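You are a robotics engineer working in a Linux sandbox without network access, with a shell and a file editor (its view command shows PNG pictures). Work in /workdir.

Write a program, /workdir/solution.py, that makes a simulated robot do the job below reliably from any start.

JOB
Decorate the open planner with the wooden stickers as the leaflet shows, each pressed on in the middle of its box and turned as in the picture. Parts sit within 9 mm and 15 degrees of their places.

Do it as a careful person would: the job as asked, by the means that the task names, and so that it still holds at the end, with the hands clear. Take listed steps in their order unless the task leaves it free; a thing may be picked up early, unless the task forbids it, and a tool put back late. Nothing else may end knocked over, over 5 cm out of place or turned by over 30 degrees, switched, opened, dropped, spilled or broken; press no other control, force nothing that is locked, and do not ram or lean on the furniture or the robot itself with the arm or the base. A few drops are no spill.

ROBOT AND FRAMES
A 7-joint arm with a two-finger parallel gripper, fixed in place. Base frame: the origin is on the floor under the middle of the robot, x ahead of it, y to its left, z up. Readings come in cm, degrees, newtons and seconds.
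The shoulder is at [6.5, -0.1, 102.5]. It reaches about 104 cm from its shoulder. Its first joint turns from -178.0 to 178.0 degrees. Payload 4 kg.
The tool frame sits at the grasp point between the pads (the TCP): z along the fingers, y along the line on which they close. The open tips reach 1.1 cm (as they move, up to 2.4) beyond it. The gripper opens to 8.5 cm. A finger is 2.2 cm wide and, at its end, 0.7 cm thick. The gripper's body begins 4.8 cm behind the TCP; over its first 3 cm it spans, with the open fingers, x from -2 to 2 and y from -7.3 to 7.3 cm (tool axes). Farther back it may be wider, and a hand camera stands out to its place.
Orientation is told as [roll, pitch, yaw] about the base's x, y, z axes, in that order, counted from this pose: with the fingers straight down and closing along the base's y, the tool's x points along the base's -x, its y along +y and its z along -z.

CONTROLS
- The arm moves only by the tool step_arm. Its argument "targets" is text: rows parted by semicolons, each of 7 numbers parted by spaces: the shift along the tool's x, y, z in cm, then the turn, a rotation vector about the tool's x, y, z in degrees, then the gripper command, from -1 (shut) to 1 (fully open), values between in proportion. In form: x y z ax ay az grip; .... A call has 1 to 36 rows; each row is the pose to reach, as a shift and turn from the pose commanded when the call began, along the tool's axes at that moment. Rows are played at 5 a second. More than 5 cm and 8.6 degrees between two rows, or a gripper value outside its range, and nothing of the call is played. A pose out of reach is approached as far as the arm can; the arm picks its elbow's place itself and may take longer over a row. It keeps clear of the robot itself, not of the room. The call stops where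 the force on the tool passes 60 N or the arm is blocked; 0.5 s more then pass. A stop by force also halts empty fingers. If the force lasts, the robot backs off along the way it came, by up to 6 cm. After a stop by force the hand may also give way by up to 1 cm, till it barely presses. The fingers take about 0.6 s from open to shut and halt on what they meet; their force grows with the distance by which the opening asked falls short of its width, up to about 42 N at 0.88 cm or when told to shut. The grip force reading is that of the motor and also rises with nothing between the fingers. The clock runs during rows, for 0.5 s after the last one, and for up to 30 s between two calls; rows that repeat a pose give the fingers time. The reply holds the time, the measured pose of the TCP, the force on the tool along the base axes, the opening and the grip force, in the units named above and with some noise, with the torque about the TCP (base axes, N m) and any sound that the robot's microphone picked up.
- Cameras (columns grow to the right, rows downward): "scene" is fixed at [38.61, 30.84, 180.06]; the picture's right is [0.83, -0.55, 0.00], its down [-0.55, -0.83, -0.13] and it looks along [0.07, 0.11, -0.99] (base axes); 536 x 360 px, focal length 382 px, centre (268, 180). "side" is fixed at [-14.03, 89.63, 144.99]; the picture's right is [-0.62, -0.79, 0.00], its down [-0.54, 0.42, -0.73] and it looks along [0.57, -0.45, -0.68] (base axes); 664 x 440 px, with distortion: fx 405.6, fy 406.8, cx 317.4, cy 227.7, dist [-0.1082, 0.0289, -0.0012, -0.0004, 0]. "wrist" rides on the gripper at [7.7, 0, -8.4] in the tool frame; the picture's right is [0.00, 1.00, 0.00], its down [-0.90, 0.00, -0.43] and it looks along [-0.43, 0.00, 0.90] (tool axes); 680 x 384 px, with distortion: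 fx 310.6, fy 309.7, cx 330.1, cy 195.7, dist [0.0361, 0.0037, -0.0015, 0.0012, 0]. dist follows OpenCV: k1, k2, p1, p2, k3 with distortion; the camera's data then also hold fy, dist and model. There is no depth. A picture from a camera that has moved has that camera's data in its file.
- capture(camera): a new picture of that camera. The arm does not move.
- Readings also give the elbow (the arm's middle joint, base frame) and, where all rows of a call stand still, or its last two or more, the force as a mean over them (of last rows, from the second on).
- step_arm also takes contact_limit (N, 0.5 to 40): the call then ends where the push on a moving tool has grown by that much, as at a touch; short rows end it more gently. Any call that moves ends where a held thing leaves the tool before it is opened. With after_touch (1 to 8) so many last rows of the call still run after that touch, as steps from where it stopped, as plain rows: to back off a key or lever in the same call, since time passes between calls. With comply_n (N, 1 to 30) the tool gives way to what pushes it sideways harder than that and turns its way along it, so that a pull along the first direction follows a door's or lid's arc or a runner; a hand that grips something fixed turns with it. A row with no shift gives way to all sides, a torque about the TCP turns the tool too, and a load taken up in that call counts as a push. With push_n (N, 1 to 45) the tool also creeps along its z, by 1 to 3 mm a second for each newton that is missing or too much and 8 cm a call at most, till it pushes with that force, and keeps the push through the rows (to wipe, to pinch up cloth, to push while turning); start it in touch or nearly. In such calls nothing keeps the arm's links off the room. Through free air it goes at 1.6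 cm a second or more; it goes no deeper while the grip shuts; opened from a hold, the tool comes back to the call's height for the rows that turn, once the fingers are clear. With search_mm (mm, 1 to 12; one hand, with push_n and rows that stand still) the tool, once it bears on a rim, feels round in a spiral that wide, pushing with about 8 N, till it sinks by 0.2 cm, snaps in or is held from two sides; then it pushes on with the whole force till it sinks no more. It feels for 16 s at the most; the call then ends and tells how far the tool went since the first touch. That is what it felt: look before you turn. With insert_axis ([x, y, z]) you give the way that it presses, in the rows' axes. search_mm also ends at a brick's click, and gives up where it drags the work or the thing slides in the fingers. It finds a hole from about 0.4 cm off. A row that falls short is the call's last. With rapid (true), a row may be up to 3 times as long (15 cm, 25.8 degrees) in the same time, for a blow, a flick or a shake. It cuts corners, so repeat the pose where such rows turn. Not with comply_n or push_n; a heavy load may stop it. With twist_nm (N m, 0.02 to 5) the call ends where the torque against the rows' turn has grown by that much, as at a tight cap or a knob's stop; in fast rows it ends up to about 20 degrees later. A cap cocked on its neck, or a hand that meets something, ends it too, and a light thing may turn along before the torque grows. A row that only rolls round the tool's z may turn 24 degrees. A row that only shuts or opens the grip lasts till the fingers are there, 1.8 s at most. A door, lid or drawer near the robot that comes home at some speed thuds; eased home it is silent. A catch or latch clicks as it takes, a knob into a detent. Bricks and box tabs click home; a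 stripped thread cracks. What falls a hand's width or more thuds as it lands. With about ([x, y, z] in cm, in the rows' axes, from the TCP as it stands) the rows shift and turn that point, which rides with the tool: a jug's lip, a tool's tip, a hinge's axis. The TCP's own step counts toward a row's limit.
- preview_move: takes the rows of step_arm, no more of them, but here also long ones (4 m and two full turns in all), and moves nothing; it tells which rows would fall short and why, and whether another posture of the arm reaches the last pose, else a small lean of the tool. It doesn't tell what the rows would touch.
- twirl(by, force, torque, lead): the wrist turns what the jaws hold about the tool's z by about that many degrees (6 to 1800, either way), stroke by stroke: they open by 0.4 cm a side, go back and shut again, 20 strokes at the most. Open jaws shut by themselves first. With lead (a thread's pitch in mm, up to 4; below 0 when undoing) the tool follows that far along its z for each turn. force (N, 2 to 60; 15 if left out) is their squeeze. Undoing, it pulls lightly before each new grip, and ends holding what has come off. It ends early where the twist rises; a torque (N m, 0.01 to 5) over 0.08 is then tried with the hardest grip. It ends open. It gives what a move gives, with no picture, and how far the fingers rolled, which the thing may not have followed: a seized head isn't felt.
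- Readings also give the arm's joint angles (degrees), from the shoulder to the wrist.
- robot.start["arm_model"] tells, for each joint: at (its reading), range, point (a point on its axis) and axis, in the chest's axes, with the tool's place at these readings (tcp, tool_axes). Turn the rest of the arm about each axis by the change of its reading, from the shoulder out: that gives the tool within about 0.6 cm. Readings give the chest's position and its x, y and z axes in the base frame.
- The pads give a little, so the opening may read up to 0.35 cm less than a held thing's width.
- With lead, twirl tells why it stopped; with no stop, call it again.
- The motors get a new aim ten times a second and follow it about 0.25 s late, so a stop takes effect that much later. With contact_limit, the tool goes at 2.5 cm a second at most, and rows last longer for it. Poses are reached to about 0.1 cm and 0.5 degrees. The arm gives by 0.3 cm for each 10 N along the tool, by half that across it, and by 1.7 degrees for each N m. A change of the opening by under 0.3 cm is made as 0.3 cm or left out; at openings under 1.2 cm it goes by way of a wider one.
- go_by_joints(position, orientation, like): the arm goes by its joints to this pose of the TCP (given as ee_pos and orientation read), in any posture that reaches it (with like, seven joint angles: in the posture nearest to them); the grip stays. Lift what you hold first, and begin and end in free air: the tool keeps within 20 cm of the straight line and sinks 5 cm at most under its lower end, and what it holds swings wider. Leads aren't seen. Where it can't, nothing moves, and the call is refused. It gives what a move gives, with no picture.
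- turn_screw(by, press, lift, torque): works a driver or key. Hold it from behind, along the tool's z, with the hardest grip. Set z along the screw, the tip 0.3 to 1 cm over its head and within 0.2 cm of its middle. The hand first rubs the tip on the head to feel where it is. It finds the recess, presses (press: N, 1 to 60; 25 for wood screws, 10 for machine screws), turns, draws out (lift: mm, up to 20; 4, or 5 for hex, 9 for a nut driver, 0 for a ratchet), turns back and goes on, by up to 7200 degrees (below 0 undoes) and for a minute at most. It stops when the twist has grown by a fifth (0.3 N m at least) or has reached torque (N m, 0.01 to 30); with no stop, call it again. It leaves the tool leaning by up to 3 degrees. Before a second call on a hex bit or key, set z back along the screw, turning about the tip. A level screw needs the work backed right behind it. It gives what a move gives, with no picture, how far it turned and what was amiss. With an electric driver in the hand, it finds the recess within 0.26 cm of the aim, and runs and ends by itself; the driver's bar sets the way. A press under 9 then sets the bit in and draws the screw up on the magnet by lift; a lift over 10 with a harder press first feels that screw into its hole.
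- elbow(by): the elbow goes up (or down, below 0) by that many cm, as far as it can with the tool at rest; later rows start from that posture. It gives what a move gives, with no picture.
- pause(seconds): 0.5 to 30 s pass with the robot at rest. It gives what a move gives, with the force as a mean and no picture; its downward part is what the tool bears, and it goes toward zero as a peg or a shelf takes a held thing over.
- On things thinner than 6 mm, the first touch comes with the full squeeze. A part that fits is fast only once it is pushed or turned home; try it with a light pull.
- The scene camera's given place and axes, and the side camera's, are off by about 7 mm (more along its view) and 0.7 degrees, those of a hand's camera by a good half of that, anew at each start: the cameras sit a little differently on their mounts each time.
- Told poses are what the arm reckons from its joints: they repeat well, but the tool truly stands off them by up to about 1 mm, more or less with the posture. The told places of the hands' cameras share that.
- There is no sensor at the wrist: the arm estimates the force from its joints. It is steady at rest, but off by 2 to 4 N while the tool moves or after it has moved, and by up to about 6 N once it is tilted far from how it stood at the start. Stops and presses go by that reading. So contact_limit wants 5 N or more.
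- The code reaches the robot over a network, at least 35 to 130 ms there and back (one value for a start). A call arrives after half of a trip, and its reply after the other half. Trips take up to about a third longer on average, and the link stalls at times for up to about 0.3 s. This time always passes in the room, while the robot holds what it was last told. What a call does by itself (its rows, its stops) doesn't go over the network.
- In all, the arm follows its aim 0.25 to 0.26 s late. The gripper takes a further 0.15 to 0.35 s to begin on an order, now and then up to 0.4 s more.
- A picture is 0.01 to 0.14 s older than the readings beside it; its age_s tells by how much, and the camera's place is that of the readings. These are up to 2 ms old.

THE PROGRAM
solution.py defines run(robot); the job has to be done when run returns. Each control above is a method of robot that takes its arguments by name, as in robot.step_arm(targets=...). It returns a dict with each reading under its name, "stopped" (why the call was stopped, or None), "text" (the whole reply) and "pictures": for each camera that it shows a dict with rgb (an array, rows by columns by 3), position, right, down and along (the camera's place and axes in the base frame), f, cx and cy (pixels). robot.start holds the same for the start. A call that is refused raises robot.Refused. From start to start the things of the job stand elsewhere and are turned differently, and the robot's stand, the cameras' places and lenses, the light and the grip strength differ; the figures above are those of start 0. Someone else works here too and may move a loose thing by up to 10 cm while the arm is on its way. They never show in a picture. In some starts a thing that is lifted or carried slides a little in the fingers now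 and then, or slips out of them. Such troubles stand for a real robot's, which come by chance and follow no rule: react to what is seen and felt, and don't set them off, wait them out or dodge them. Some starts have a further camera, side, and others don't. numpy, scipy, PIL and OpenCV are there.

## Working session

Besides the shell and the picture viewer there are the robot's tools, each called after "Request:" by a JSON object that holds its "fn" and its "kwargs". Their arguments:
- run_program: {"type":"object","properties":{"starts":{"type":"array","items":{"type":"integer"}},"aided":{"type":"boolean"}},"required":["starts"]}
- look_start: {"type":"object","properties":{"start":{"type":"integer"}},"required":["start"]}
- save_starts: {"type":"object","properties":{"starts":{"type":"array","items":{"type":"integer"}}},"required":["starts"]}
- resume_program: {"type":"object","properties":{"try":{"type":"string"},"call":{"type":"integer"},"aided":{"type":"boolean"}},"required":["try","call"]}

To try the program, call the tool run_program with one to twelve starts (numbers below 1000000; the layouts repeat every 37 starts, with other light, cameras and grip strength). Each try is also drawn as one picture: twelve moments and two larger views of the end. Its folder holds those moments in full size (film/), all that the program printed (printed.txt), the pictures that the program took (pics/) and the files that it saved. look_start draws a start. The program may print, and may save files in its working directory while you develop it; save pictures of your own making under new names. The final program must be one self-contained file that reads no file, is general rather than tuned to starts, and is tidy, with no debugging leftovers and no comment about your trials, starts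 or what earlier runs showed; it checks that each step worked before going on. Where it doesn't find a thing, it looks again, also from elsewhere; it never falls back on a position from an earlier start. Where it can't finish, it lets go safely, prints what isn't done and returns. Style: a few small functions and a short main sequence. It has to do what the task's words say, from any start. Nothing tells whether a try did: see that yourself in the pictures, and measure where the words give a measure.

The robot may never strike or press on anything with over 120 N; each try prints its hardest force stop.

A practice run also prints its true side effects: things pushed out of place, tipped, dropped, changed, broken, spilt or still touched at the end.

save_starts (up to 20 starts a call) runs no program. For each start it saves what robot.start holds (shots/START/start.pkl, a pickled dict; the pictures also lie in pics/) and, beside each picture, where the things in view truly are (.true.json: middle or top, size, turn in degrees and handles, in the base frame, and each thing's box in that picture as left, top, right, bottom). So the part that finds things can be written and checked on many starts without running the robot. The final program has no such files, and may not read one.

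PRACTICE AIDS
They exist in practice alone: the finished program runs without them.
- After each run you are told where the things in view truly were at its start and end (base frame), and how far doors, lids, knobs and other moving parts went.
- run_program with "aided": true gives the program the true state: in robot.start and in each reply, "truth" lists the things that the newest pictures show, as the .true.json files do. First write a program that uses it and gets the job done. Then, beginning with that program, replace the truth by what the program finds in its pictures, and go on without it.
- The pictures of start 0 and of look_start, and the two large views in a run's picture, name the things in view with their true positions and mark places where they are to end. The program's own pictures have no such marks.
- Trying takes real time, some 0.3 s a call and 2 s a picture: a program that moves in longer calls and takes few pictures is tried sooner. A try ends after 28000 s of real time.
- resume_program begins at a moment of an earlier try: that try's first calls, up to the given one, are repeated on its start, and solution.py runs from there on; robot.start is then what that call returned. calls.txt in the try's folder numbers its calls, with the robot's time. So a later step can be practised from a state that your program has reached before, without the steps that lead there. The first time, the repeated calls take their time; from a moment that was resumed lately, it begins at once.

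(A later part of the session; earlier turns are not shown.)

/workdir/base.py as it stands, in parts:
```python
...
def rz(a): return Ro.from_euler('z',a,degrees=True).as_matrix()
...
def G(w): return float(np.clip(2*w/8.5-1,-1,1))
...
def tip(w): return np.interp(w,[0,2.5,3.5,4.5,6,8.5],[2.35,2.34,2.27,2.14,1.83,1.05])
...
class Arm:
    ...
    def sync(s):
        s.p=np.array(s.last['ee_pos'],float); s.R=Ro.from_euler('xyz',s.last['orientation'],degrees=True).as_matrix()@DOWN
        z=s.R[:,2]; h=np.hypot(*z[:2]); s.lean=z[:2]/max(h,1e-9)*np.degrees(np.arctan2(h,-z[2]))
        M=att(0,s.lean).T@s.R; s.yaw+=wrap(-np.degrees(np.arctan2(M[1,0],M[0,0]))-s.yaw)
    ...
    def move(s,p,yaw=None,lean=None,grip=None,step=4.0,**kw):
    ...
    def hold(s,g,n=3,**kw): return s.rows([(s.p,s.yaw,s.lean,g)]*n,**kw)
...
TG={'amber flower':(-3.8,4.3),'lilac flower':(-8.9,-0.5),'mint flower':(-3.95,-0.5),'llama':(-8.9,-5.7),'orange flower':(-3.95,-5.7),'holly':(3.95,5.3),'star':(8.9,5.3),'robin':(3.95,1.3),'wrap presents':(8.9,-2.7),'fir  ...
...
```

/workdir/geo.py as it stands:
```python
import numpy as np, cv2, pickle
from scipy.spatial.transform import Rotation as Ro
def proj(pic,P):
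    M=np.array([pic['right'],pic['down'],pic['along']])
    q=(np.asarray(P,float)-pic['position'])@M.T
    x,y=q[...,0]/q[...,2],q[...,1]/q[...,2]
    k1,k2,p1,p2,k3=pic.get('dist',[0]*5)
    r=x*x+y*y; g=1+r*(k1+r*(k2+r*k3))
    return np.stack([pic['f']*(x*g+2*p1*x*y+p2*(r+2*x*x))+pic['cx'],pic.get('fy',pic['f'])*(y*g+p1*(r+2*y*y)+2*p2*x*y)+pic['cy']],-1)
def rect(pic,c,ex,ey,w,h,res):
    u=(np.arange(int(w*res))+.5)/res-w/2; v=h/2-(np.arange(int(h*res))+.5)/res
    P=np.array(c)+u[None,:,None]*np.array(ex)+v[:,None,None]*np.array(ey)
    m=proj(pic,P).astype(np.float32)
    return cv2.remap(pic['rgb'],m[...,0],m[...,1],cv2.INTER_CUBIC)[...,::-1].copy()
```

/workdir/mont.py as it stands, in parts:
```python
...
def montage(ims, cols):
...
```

Request:
{"fn": "run_program", "kwargs": {"starts": [1], "aided": true}}

```text
start 1: the program ran to its end; ended at 120 s after 90 calls; force stops 0; side effects: none; picture: runs/009_start1/film.png
truly, at the start (base frame, cm): open planner middle [41.0, 41.1, 75.2], turned 27.0 degrees; wooden robin sticker middle [6.2, 61.2, 76.0], turned -33.0 degrees; wooden mint flower sticker middle [11.9, 56.2, 76.0], turned -49.0 degrees; wooden fir tree sticker middle [17.9, 51.5, 76.0], turned -36.0 degrees; wooden orange flower sticker middle [11.8, 67.5, 76.0], turned -45.0 degrees; wooden holly sticker middle [17.3, 62.4, 76.0], turned -30.0 degrees; wooden llama sticker middle [23.2, 57.8, 76.0], turned -43.0 degrees; wooden leaf sticker middle [49.0, 19.8, 76.0], turned -30.0 degrees; wooden wrap presents sticker middle [55.0, 15.3, 76.0], turned -46.0 degrees; wooden lilac flower sticker middle [61.0, 10.7, 76.0], turned -33.0 degrees; wooden star sticker middle [54.2, 26.6, 76.0], turned -42.0 degrees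; wooden amber flower sticker middle [60.0, 22.0, 76.0], turned -27.0 degrees; short sticker board middle [57.5, 18.6, 74.9], turned -37.0 degrees; sticker leaflet middle [64.7, 61.0, 87.3], turned -54.0 degrees
truly, at the end (base frame, cm): open planner middle [41.0, 41.1, 75.2], turned 27.0 degrees; wooden robin sticker middle [6.2, 61.2, 76.0], turned -33.0 degrees; wooden mint flower sticker middle [12.0, 56.3, 76.0], turned -49.0 degrees; wooden fir tree sticker middle [19.0, 53.7, 75.0], turned -1.0 degrees; wooden orange flower sticker middle [11.8, 67.6, 76.0], turned -45.0 degrees; wooden holly sticker middle [17.3, 62.4, 76.0], turned -30.0 degrees; wooden llama sticker middle [23.3, 57.9, 76.0], turned -43.0 degrees; wooden leaf sticker middle [49.0, 19.8, 76.0], turned -30.0 degrees; wooden wrap presents sticker middle [55.0, 15.3, 76.0], turned -46.0 degrees; wooden lilac flower sticker middle [61.0, 10.7, 76.0], turned -33.0 degrees; wooden star sticker middle [54.2, 26.6, 76.0], turned -42.0 degrees; wooden amber flower sticker middle [60.0, 22.0, 76.0], turned -27.0 degrees; short sticker board middle [57.5, 18.6, 74.9], turned -37.0 degrees
 (78.17, 4.64, 0.0, -0.4, [17.9, 51.5, 76.0], [75.8, 76.3], -36.0, 0)
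   shut (78.17, 3.35, 18.3, -0.3, [17.9, 51.6, 76.0], [75.8, 76.3], -36.0, 0)
   up (80.12, 3.35, 17.8, -0.4, [17.9, 51.5, 78.0], [77.8, 78.2], -36.0, 0)
   off [17.9, 51.6, 76.0] 0
fir tree 0.02 0 (78.16, 4.64, 0.1, 0.7, [17.9, 51.6, 76.0], [75.8, 76.3], -36.0, 0)
   shut (78.17, 3.35, 28.0, 0.8, [17.9, 51.6, 76.0], [75.8, 76.3], -36.0, 0)
   up (80.15, 3.35, 28.4, -0.5, [17.9, 51.6, 78.0], [77.8, 78.2], -36.0, 0)
   off [17.9, 51.6, 76.0] 0
fir tree 0.1 3.1 (78.2, 4.64, 0.0, 0.6, [17.9, 51.6, 76.0], [75.8, 76.2], -36.0, 0)
   shut (78.2, 3.35, 18.1, 0.7, [17.9, 51.6, 76.0], [75.8, 76.3], -36.0, 0)
   up (80.22, 3.35, 18.2, -2.2, [17.9, 51.6, 78.0], [77.8, 78.3], -36.0, 0)
   off [17.9, 51.7, 76.0] 0
fir tree 0.1 0 (78.22, 4.64, 0.1, 1.0, [17.9, 51.7, 76.0], [75.8, 76.3], -36.0, 0)
   shut (78.22, 3.35, 28.2, 0.9, [17.9, 51.7, 76.0], [75.8, 76.3], -37.0, 0)
   up (80.19, 3.35, 28.5, -1.5, [17.9, 51.6, 78.0], [77.8, 78.2], -37.0, 0)
   off [17.9, 51.7, 76.0] 0
fir tree 0.2 3.1 (78.34, 4.64, 0.1, -0.8, [17.9, 51.7, 76.0], [75.8, 76.2], -37.0, 0)
   shut (78.35, 3.35, 18.4, -0.4, [17.9, 51.7, 76.0], [75.8, 76.3], -37.0, 0)
STOP stopped in row 10: the held thing left the tool; the commanded pose is now the measured one [17.94, 51.68, 80.35] 61.1
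   up (80.35, 3.08, 0.1, -3.2, [19.0, 53.7, 75.0], [74.8, 75.3], -1.0, 0)
   off [19.0, 53.7, 75.0] 0
fir tree 0.2 0 (78.3, 4.64, 0.0, 0.3, [19.0, 53.7, 75.0], [74.8, 75.3], -1.0, 0)
   shut (78.31, 0.0, 23.2, 0.1, [19.0, 53.7, 75.0], [74.8, 75.3], -1.0, 0)
   up (80.33, 0.0, 23.0, -0.9, [19.0, 53.7, 75.0], [74.8, 75.3], -1.0, 0)
   off [19.0, 53.7, 75.0] 0
wrap presents 0.2 2.8 (78.3, 4.64, 0.1, 0.8, [55.0, 15.3, 76.0], [75.8, 76.3], -46.0, 0)
   shut (78.3, 3.08, 18.6, 0.9, [55.0, 15.3, 76.0], [75.8, 76.3], -46.0, 0)
   up (80.36, 3.08, 19.1, -2.1, [55.0, 15.3, 78.1], [77.9, 78.3], -46.0, 0)
   off [55.0, 15.3, 76.0] 0
wrap presents 0.2 0 (78.33, 4.6, 0.0, 0.1, [55.0, 15.3, 76.0], [75.8, 76.2], -46.0, 0)
   shut (78.33, 3.08, 28.9, 0.5, [54.9, 15.2, 76.0], [75.8, 76.3], -46.0, 0)
   up (80.32, 3.08, 28.2, -0.9, [54.9, 15.3, 78.0], [77.8, 78.2], -46.0, 0)
   off [54.9, 15.3, 76.0] 0
wrap presents 0.3 2.8 (78.44, 4.6, 0.0, 0.0, [54.9, 15.3, 76.0], [75.8, 76.2], -46.0, 0)
   shut (78.44, 2.81, 0.1, -0.1, [55.0, 15.4, 76.2], [75.5, 76.9], -46.0, 16)
   up (80.39, 2.81, 0.0, -1.5, [54.9, 15.3, 76.0], [75.8, 76.2], -46.0, 0)
   off [55.0, 15.3, 76.0] 0
```

```bash
cd /workdir; cat base.py > solution.py; cat >> solution.py <<'E'
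def job(a):
    T=a.truth; home={n:(np.array(t['centre']),t['yaw']) for n,t in T.items()}
    seed=int(abs(a.p[0])*100); rng=np.random.default_rng(seed)
    P,py=home['open planner']; res=[]
    for k in ['robin','llama','amber flower','star','mint flower','fir tree','holly','lilac flower','wrap presents']:
        n=f'wooden {k} sticker'; c0,y0=home[n]; out=[]
        for i in range(6):
            d=(-0.12,-0.3,-0.5)[i%3]; wide=(i//3+len(k))%2
            t=T[n]; c=np.array(t['centre'])
            a.move([*c[:2],79.5],y0,[0,0],G(4.8)); a.move([*c[:2],75.8+d+2.3],step=1)
            r=a.hold(-1,3); w=r['opening']; z=r['ee_pos'][2]
            a.move(a.p+[0,0,0.6],step=1); a.move([*(a.p[:2]+c0[:2]-T[n]['centre'][:2]),a.p[2]-0.45],step=1)
            c1=np.array(T[n]['centre'])
            a.hold(G(6.5 if wide else w+1.2),3); t=T[n]; sh=np.linalg.norm(np.array(t['centre'][:2])-c1[:2])
            out.append((round(z-78.1,2),wide,round(float(sh),1),t['tilt']))
            for j in range(4):
                if sh<0.35 or t['tilt']>25: break
                a.hold(-1,3); c1=np.array(T[n]['centre']); a.hold(G(w+1.2),3); t=T[n]; sh=np.linalg.norm(np.array(t['centre'][:2])-c1[:2])
                out.append(('again',round(float(sh),1),t['tilt']))
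            if t['tilt']>10 or t['centre'][2]<75.9: break
        a.move(a.p+[0,0,3]); print(k,out,T[n]['centre'][2])
        if T[n]['centre'][2]>76.6: print('hanging'); return
E
```

```text
(no output)
```

Request:
{"fn": "run_program", "kwargs": {"starts": [1,26], "aided": true}}

```text
start 1: the program ran to its end; ended at 40 s after 27 calls; force stops 0; side effects: wk robin is still touched; picture: runs/010_start1/film.png
truly, at the start (base frame, cm): open planner middle [41.0, 41.1, 75.2], turned 27.0 degrees; wooden robin sticker middle [6.2, 61.2, 76.0], turned -33.0 degrees; wooden mint flower sticker middle [11.9, 56.2, 76.0], turned -49.0 degrees; wooden fir tree sticker middle [17.9, 51.5, 76.0], turned -36.0 degrees; wooden orange flower sticker middle [11.8, 67.5, 76.0], turned -45.0 degrees; wooden holly sticker middle [17.3, 62.4, 76.0], turned -30.0 degrees; wooden llama sticker middle [23.2, 57.8, 76.0], turned -43.0 degrees; wooden leaf sticker middle [49.0, 19.8, 76.0], turned -30.0 degrees; wooden wrap presents sticker middle [55.0, 15.3, 76.0], turned -46.0 degrees; wooden lilac flower sticker middle [61.0, 10.7, 76.0], turned -33.0 degrees; wooden star sticker middle [54.2, 26.6, 76.0], turned -42.0 degrees; wooden amber flower sticker middle [60.0, 22.0, 76.0], turned -27.0 degrees; short sticker board middle [57.5, 18.6, 74.9], turned -37.0 degrees; sticker leaflet middle [64.7, 61.0, 87.3], turned -54.0 degrees
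truly, at the end (base frame, cm): open planner middle [41.0, 41.1, 75.2], turned 27.0 degrees; wooden robin sticker middle [7.2, 63.4, 80.2], turned -16.0 degrees; wooden mint flower sticker middle [13.0, 55.6, 76.0], turned -47.0 degrees; wooden fir tree sticker middle [19.2, 51.1, 76.0], turned -34.0 degrees; wooden orange flower sticker middle [12.3, 66.8, 76.0], turned -43.0 degrees; wooden holly sticker middle [18.1, 61.9, 76.0], turned -28.0 degrees; wooden llama sticker middle [24.2, 57.7, 76.0], turned -41.0 degrees; wooden leaf sticker middle [49.0, 19.8, 76.0], turned -30.0 degrees; wooden wrap presents sticker middle [55.0, 15.3, 76.0], turned -46.0 degrees; wooden lilac flower sticker middle [61.0, 10.7, 76.0], turned -33.0 degrees; wooden star sticker middle [54.2, 26.6, 76.0], turned -42.0 degrees; wooden amber flower sticker middle [60.0, 22.0, 76.0], turned -27.0 degrees; long sticker board middle [15.6, 58.8, 74.9], turned -38.0 degrees
OFF [ 7.1  60.6  77.75] [7.04, 60.76, 78.24] [89.5, 55.0, 1.2, 68.7, -1.3, 56.1, 58.8]
robin [(-0.07, 1, 0.0, 0), (-0.3, 1, 2.0, 15), ('again', 0.4, 6), ('again', 0.4, 6), ('again', 0.4, 7), ('again', 0.4, 7), (0.12, 1, 2.3, 121)] 80.1
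hanging

start 26: the program ran to its end; ended at 202 s after 151 calls; force stops 0; side effects: none; picture: runs/010_start26/film.png
truly, at the start (base frame, cm): open planner middle [38.5, 39.6, 75.2], turned 167.0 degrees; wooden robin sticker middle [2.9, 59.1, 76.0], turned -34.0 degrees; wooden mint flower sticker middle [8.6, 54.1, 76.0], turned -50.0 degrees; wooden fir tree sticker middle [14.5, 49.3, 76.0], turned -37.0 degrees; wooden orange flower sticker middle [8.6, 65.4, 76.0], turned -46.0 degrees; wooden holly sticker middle [14.0, 60.2, 76.0], turned -31.0 degrees; wooden llama sticker middle [19.9, 55.5, 76.0], turned -44.0 degrees; wooden leaf sticker middle [45.8, 16.0, 76.0], turned -36.0 degrees; wooden wrap presents sticker middle [51.2, 10.9, 76.0], turned -52.0 degrees; wooden lilac flower sticker middle [56.7, 5.7, 76.0], turned -39.0 degrees; wooden star sticker middle [51.6, 22.2, 76.0], turned -48.0 degrees; wooden amber flower sticker middle [56.9, 17.0, 76.0], turned -33.0 degrees; short sticker board middle [54.1, 13.9, 74.9], turned -43.0 degrees; sticker leaflet middle [58.0, 58.6, 87.3], turned -46.0 degrees
truly, at the end (base frame, cm): open planner middle [30.6, 35.3, 75.2], turned 167.0 degrees; wooden robin sticker middle [3.9, 61.8, 75.0], turned -82.0 degrees; wooden mint flower sticker middle [8.6, 54.0, 75.0], turned -73.0 degrees; wooden fir tree sticker middle [14.6, 49.0, 75.0], turned -50.0 degrees; wooden orange flower sticker middle [7.7, 64.6, 76.0], turned -54.0 degrees; wooden holly sticker middle [14.1, 60.2, 75.0], turned -37.0 degrees; wooden llama sticker middle [18.5, 55.3, 75.5], turned -54.0 degrees; wooden leaf sticker middle [45.8, 13.7, 76.0], turned -26.0 degrees; wooden wrap presents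 sticker middle [50.7, 11.9, 75.7], turned -12.0 degrees; wooden lilac flower sticker middle [56.3, 5.7, 75.7], turned -32.0 degrees; wooden star sticker middle [51.4, 22.1, 75.5], turned -53.0 degrees; wooden amber flower sticker middle [57.7, 19.0, 75.0], turned -32.0 degrees; short sticker board middle [54.3, 13.2, 74.9], turned -33.0 degrees
robin [(-0.18, 1, 0.1, 0), (-0.33, 1, 0.0, 0), (-0.54, 1, 0.0, 0), (-0.16, 0, 0.6, 7), ('again', 1.1, 33)] 75.6
llama [(-0.16, 1, 1.5, 13), ('again', 0.9, 28)] 75.9
amber flower [(-0.15, 0, 0.0, 0), (-0.33, 0, 0.0, 0), (-0.48, 0, 0.1, 0), (-0.18, 1, 0.0, 0), (-0.3, 1, 2.3, 0), ('again', 0.0, 0)] 75.0
star [(-0.15, 0, 0.1, 26)] 75.6
mint flower [(-0.14, 1, 0.0, 0), (-0.33, 1, 0.0, 0), (-0.45, 1, 0.0, 0), (-0.1, 0, 0.7, 6), ('again', 0.6, 6), ('again', 0.6, 6), ('again', 0.6, 6), ('again', 0.6, 6), (-0.28, 0, 0.0, 180)] 75.0
fir tree [(-0.1, 0, 0.1, 0)] 75.0
holly [(-0.12, 1, 0.1, 0)] 75.0
OFF [56.7   5.8  78.13] [56.68, 5.55, 79.14] [1.4, 44.5, -7.7, 91.9, 7.8, 44.3, 128.5]
lilac flower [(-0.12, 0, 0.5, 13), ('again', 0.3, 42)] 75.8
wrap presents [(-0.15, 1, 1.7, 13), ('again', 0.6, 8), ('again', 0.7, 8), ('again', 0.4, 29)] 75.7
```

```bash
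cd /workdir; sed -i 's/^def tip(w).*/def tip(w): return 2.39-5.6+np.sqrt(5.6**2-(w\/2-0.6)**2)/' base.py; cat base.py > solution.py; cat >> solution.py <<'E'
W={'robin':2.8,'llama':3.35,'amber flower':2.89,'star':2.75,'mint flower':2.55,'fir tree':3.35,'holly':2.24,'lilac flower':2.35,'wrap presents':3.09,'orange flower':2.55}
def setz(a,z):
    tr=[]
    for i in range(4):
        e=z-a.last['ee_pos'][2]; tr.append(round(e,2))
        if abs(e)<0.025: break
        a.move(a.p+[0,0,e])
    return tr
def job(a):
    T=a.truth; mode=a.p[0]>45.5
    for k in ['llama','fir tree','amber flower','star','mint flower','holly','robin','lilac flower','wrap presents','orange flower']:
        n=f'wooden {k} sticker'; t=T[n]; c=np.array(t['centre']); y0=t['yaw']; out=[]
        e=rz(-40 if not mode else -42)[:,0]*(-3.6 if k in('llama','fir tree','lilac flower') else 3.6)
        a.move([*a.p[:2],max(a.p[2],81)]); a.move([*(c+e)[:2],81],y0,[0,0],-1); a.move([*(c+e)[:2],78.6]); a.move([*(c+e)[:2],77.7],step=0.1,contact_limit=5)
        zr=a.last['ee_pos'][2]-tip(0); f=a.last['force'][2]
        a.move(a.p+[0,0,1.5]); a.sync(); a.move([*c[:2],79.5],grip=G(W[k]+1.2))
        for d in ((0.06,0.1,0.14,0.18,0.22) if mode else (0.03,0,0,-0.03,-0.03,-0.06,-0.06,-0.09,-0.09)):
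            c=np.array(T[n]['centre']); z=zr+d+tip(W[k])
            a.move([*c[:2],z],step=1); tr=setz(a,z)
            r=a.hold(-1,3); w=r['opening']; dd=round(r['ee_pos'][2]-zr-tip(W[k]),2)
            if mode:
                a.move(a.p+[0,0,0.5]); a.hold(-1,15); ok=a.last['opening']>1.5 and T[n]['tilt']<5; out.append((dd,ok,T[n]['tilt']))
                if not ok: a.hold(G(4.5)); break
                a.move(a.p-[0,0,0.5])
            c1=np.array(T[n]['centre'])
            a.hold(G(w+1.2),3); t=T[n]; sh=np.linalg.norm(np.array(t['centre'][:2])-c1[:2])
            if not mode: out.append((dd,round(float(sh),1)))
            if sh>0.35 or t['tilt']>10 or t['centre'][2]<75.9: break
        a.move(a.p+[0,0,3]); print(k,round(zr,2),f,str(out).replace('np.float64',''),tr and len(tr),T[n]['centre'][2])
        if T[n]['centre'][2]>76.6:
            a.move([45,30,81]); a.hold(-1); a.hold(1); a.move(a.p+[0,0,2])
            if T[n]['centre'][2]>76.6: print('hanging'); return
E
```

```text
(no output)
```

Request:
{"fn": "run_program", "kwargs": {"starts": [1,26], "aided": true}}

```text
start 1: the program ran to its end; ended at 437 s after 365 calls; force stops 0; side effects: wk robin is still touched; picture: runs/011_start1/film.png
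truly, at the start (base frame, cm): open planner middle [41.0, 41.1, 75.2], turned 27.0 degrees; wooden robin sticker middle [6.2, 61.2, 76.0], turned -33.0 degrees; wooden mint flower sticker middle [11.9, 56.2, 76.0], turned -49.0 degrees; wooden fir tree sticker middle [17.9, 51.5, 76.0], turned -36.0 degrees; wooden orange flower sticker middle [11.8, 67.5, 76.0], turned -45.0 degrees; wooden holly sticker middle [17.3, 62.4, 76.0], turned -30.0 degrees; wooden llama sticker middle [23.2, 57.8, 76.0], turned -43.0 degrees; wooden leaf sticker middle [49.0, 19.8, 76.0], turned -30.0 degrees; wooden wrap presents sticker middle [55.0, 15.3, 76.0], turned -46.0 degrees; wooden lilac flower sticker middle [61.0, 10.7, 76.0], turned -33.0 degrees; wooden star sticker middle [54.2, 26.6, 76.0], turned -42.0 degrees; wooden amber flower sticker middle [60.0, 22.0, 76.0], turned -27.0 degrees; short sticker board middle [57.5, 18.6, 74.9], turned -37.0 degrees; sticker leaflet middle [64.7, 61.0, 87.3], turned -54.0 degrees
truly, at the end (base frame, cm): open planner middle [41.0, 41.1, 75.2], turned 27.0 degrees; wooden robin sticker middle [46.8, 33.8, 80.9], turned -24.0 degrees; wooden mint flower sticker middle [11.9, 56.2, 76.0], turned -48.0 degrees; wooden fir tree sticker middle [17.9, 51.6, 76.0], turned -37.0 degrees; wooden orange flower sticker middle [11.8, 67.5, 76.0], turned -45.0 degrees; wooden holly sticker middle [17.2, 62.3, 76.0], turned -28.0 degrees; wooden llama sticker middle [23.2, 57.8, 76.0], turned -42.0 degrees; wooden leaf sticker middle [49.0, 19.7, 76.0], turned -30.0 degrees; wooden wrap presents sticker middle [54.9, 15.2, 76.0], turned -46.0 degrees; wooden lilac flower sticker middle [60.9, 10.6, 76.0], turned -33.0 degrees; wooden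 star sticker middle [54.1, 26.5, 76.0], turned -42.0 degrees; wooden amber flower sticker middle [59.8, 21.7, 76.0], turned -33.0 degrees; short sticker board middle [57.4, 18.5, 74.9], turned -37.0 degrees; sticker leaflet middle [64.7, 61.0, 87.3], turned -54.0 degrees; long sticker board middle [14.7, 59.4, 74.9], turned -40.0 degrees
llama 75.84 -0.3 [((-0.01), 0.0), ((0.02), 0.0), ((0.12), 0.0), ((0.04), 0.0), ((-0.05), 0.0), ((-0.04), 0.0), ((-0.03), 0.0), ((-0.13), 0.0), ((-0.06), 0.0)] 4 76.0
fir tree 75.83 1.2 [((0.1), 0.0), ((-0.01), 0.0), ((0.1), 0.0), ((-0.01), 0.0), ((0.0), 0.0), ((-0.11), 0.0), ((-0.08), 0.0), ((-0.08), 0.0), ((-0.07), 0.0)] 1 76.0
amber flower 75.83 1.4 [((0.04), 0.0), ((0.04), 0.0), ((0.02), 0.0), ((0.02), 0.0), ((-0.07), 0.0), ((-0.06), 0.0), ((-0.05), 0.0), ((-0.05), 0.0), ((-0.13), 0.0)] 4 76.0
star 75.85 0.6 [((-0.04), 0.0), ((-0.01), 0.0), ((0.0), 0.0), ((-0.01), 0.0), ((-0.01), 0.0), ((0.0), 0.0), ((-0.05), 0.0), ((-0.06), 0.0), ((-0.07), 0.0)] 4 76.0
mint flower 75.81 1.7 [((0.05), 0.0), ((-0.05), 0.0), ((-0.07), 0.0), ((-0.05), 0.0), ((-0.05), 0.0), ((-0.04), 0.0), ((-0.13), 0.0), ((-0.15), 0.0), ((-0.11), 0.0)] 4 76.0
holly 75.85 0.0 [((0.06), 0.0), ((0.03), 0.0), ((0.01), 0.1), ((-0.04), 0.0), ((-0.01), 0.0), ((-0.01), 0.0), ((-0.03), 0.0), ((-0.07), 0.0), ((-0.07), 0.0)] 1 76.0
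robin 75.83 1.5 [((0.04), 0.0), ((0.02), 0.0), ((0.03), 0.0), ((0.07), 0.0), ((-0.04), 0.0), ((-0.14), 0.0), ((-0.12), 0.0), ((-0.11), 0.6)] 1 77.8
hanging

start 26: the program ran to its end; ended at 180 s after 134 calls; force stops 0; side effects: wk amber flower is still touched; picture: runs/011_start26/film.png
truly, at the start (base frame, cm): open planner middle [38.5, 39.6, 75.2], turned 167.0 degrees; wooden robin sticker middle [2.9, 59.1, 76.0], turned -34.0 degrees; wooden mint flower sticker middle [8.6, 54.1, 76.0], turned -50.0 degrees; wooden fir tree sticker middle [14.5, 49.3, 76.0], turned -37.0 degrees; wooden orange flower sticker middle [8.6, 65.4, 76.0], turned -46.0 degrees; wooden holly sticker middle [14.0, 60.2, 76.0], turned -31.0 degrees; wooden llama sticker middle [19.9, 55.5, 76.0], turned -44.0 degrees; wooden leaf sticker middle [45.8, 16.0, 76.0], turned -36.0 degrees; wooden wrap presents sticker middle [51.2, 10.9, 76.0], turned -52.0 degrees; wooden lilac flower sticker middle [56.7, 5.7, 76.0], turned -39.0 degrees; wooden star sticker middle [51.6, 22.2, 76.0], turned -48.0 degrees; wooden amber flower sticker middle [56.9, 17.0, 76.0], turned -33.0 degrees; short sticker board middle [54.1, 13.9, 74.9], turned -43.0 degrees; sticker leaflet middle [58.0, 58.6, 87.3], turned -46.0 degrees
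truly, at the end (base frame, cm): open planner middle [38.5, 39.6, 75.2], turned 167.0 degrees; wooden robin sticker middle [2.9, 59.2, 76.0], turned -34.0 degrees; wooden mint flower sticker middle [8.6, 54.1, 76.0], turned -50.0 degrees; wooden fir tree sticker middle [14.5, 49.4, 76.0], turned -37.0 degrees; wooden orange flower sticker middle [8.6, 65.4, 76.0], turned -46.0 degrees; wooden holly sticker middle [14.1, 60.2, 76.0], turned -31.0 degrees; wooden llama sticker middle [19.8, 55.2, 76.0], turned -36.0 degrees; wooden leaf sticker middle [44.7, 14.2, 76.0], turned -35.0 degrees; wooden wrap presents sticker middle [50.3, 9.2, 76.0], turned -51.0 degrees; wooden lilac flower sticker middle [55.9, 4.2, 76.0], turned -38.0 degrees; wooden star sticker middle [50.3, 20.6, 76.0], turned -47.0 degrees; wooden amber flower sticker middle [42.5, 26.8, 81.8], turned -32.0 degrees; short sticker board middle [53.1, 12.4, 74.9], turned -42.0 degrees; sticker leaflet middle [58.0, 58.6, 87.3], turned -46.0 degrees; long sticker board middle [11.5, 57.2, 74.9], turned -41.0 degrees
llama 75.86 0.7 [((0.14), True, 0), ((0.13), True, 1), ((0.17), True, 1), ((0.21), True, 1), ((0.25), True, 3)] 2 76.0
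STOP stopped in row 1: the held thing left the tool; the commanded pose is now the measured one [14.53, 49.34, 78.79] 116.7
fir tree 75.84 -0.7 [((0.0), True, 0), ((0.14), True, 0), ((0.15), True, 0), ((0.11), False, 0)] 4 76.0
amber flower 75.87 -0.5 [((0.05), True, 0), ((0.14), True, 0), ((0.17), True, 1), ((0.53), False, 90)] 4 79.6
hanging
```

```bash
cd /workdir; cat > truth.py <<'E'
import json,glob,numpy as np
def rz2(a):
    a=np.radians(a); return np.array([[np.cos(a),-np.sin(a)],[np.sin(a),np.cos(a)]])
def truth(s):
    T={}
    for f in glob.glob(f'/workdir/shots/{s}/pics/*.true.json'):
        for t in json.load(open(f))['things']: T[t['name']]=t
    for b,n,o,dy in (('long sticker board','holly',[0,3.98],10),('short sticker board','amber flower',[0,4.2],10)):
        if b not in T:
            t=T[f'wooden {n} sticker']; y=t['yaw']-dy
            T[b]=dict(centre=[*(t['centre'][:2]-rz2(y)@o),74.9],yaw=y,size=[24 if 'long' in b else 22,16,1.8])
    return T
E
python3 -c "
from truth import *; from base import TG
from scipy.spatial.distance import cdist
def ring(t):
    w,h=t['size'][:2]; u=np.linspace(-.5,.5,50)
    p=np.concatenate([np.c_[u*w,u*0+s*h] for s in(-.5,.5)]+[np.c_[u*0+s*w,u*h] for s in(-.5,.5)])
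    return p@rz2(t['yaw']).T+t['centre'][:2]
S=np.array([6,0])
for s in range(37):
    T=truth(s); P=T['open planner']
    r=sorted([(round(float(np.linalg.norm(t['centre'][:2]-S)),1),n[7:11]) for n,t in T.items() if 'wooden' in n])[::-1]
    b=sorted([round(float(np.linalg.norm(P['centre'][:2]+rz2(P['yaw'])@v-S)),1) for v in TG.values()])[::-1]
    print(s,[x for x in r if x[0]>72],'boxes',[x for x in b if x>72],'gap %.1f %.1f'%tuple(cdist(ring(P),ring(T[k+' sticker board'])).min() for k in('long','short')))
"
python3 -c "
from geo import *; from mont import *
ims=[]
for s in (18,0,3,36,32,24,8,21):
    p=pickle.load(open(f'shots/{s}/start.pkl','rb'))['pictures']['scene']
    i=rect(p,[40,50,74],[1,0,0],[0,1,0],110,110,4.4)
    cv2.circle(i,(int((6-40+55)*4.4),int((55+50)*4.4)),int(72.3*4.4),(0,0,255),1); ims.append(i)
cv2.imwrite('v/a.png',montage(ims,4))"
```

```text
0 [(77.4, 'oran'), (72.9, 'holl')] boxes [] gap 1.7 5.6
1 [] boxes [] gap 6.2 4.6
2 [(73.4, 'oran')] boxes [] gap 5.9 9.5
3 [(77.4, 'oran'), (73.0, 'holl')] boxes [] gap 5.7 7.2
4 [] boxes [] gap 7.9 3.4
5 [] boxes [] gap 4.2 14.4
6 [] boxes [] gap 3.0 4.4
7 [(76.0, 'oran')] boxes [] gap 4.1 1.8
8 [(77.8, 'oran'), (72.8, 'holl')] boxes [] gap 7.4 11.7
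9 [(78.0, 'oran'), (75.2, 'robi')] boxes [] gap 7.5 4.2
10 [(77.2, 'oran'), (72.7, 'robi')] boxes [72.8] gap 8.3 3.9
11 [(79.8, 'oran'), (74.6, 'holl'), (74.0, 'robi')] boxes [] gap 1.8 9.5
12 [(74.5, 'oran')] boxes [] gap 4.7 5.6
13 [] boxes [] gap 6.2 7.0
14 [(73.9, 'oran')] boxes [] gap 2.7 8.5
15 [(77.2, 'oran'), (72.8, 'holl')] boxes [] gap 8.5 2.9
16 [(79.8, 'oran'), (74.6, 'holl'), (74.0, 'robi')] boxes [] gap 9.1 3.7
17 [(76.1, 'oran')] boxes [] gap 3.0 4.7
18 [(81.4, 'oran'), (77.3, 'robi'), (75.0, 'holl')] boxes [] gap 7.4 2.7
19 [(77.0, 'oran'), (74.6, 'robi')] boxes [] gap 6.2 7.7
20 [(80.4, 'oran'), (76.9, 'robi'), (73.6, 'holl')] boxes [] gap 3.1 6.6
21 [(73.4, 'oran')] boxes [] gap 4.8 1.8
22 [(80.1, 'oran'), (74.8, 'holl'), (74.3, 'robi')] boxes [] gap 6.2 2.6
23 [(72.9, 'oran')] boxes [] gap 6.3 3.9
24 [(80.8, 'oran'), (75.9, 'robi'), (74.9, 'holl')] boxes [74.5, 72.2] gap 5.7 13.5
25 [(77.7, 'oran'), (73.1, 'holl')] boxes [] gap 8.2 2.3
26 [] boxes [] gap 4.5 2.3
27 [(75.1, 'oran')] boxes [] gap 2.6 6.7
28 [(73.3, 'oran')] boxes [] gap 3.7 6.2
29 [(76.9, 'oran')] boxes [] gap 7.4 3.8
30 [] boxes [] gap 8.1 10.6
31 [] boxes [] gap 5.7 3.7
32 [(77.0, 'oran'), (74.3, 'holl'), (73.3, 'llam')] boxes [] gap 4.3 4.2
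33 [(73.5, 'oran')] boxes [] gap 2.4 7.7
34 [] boxes [] gap 8.5 2.4
35 [] boxes [] gap 2.4 9.4
36 [(77.4, 'oran'), (73.5, 'holl')] boxes [73.0] gap 4.1 7.8
```

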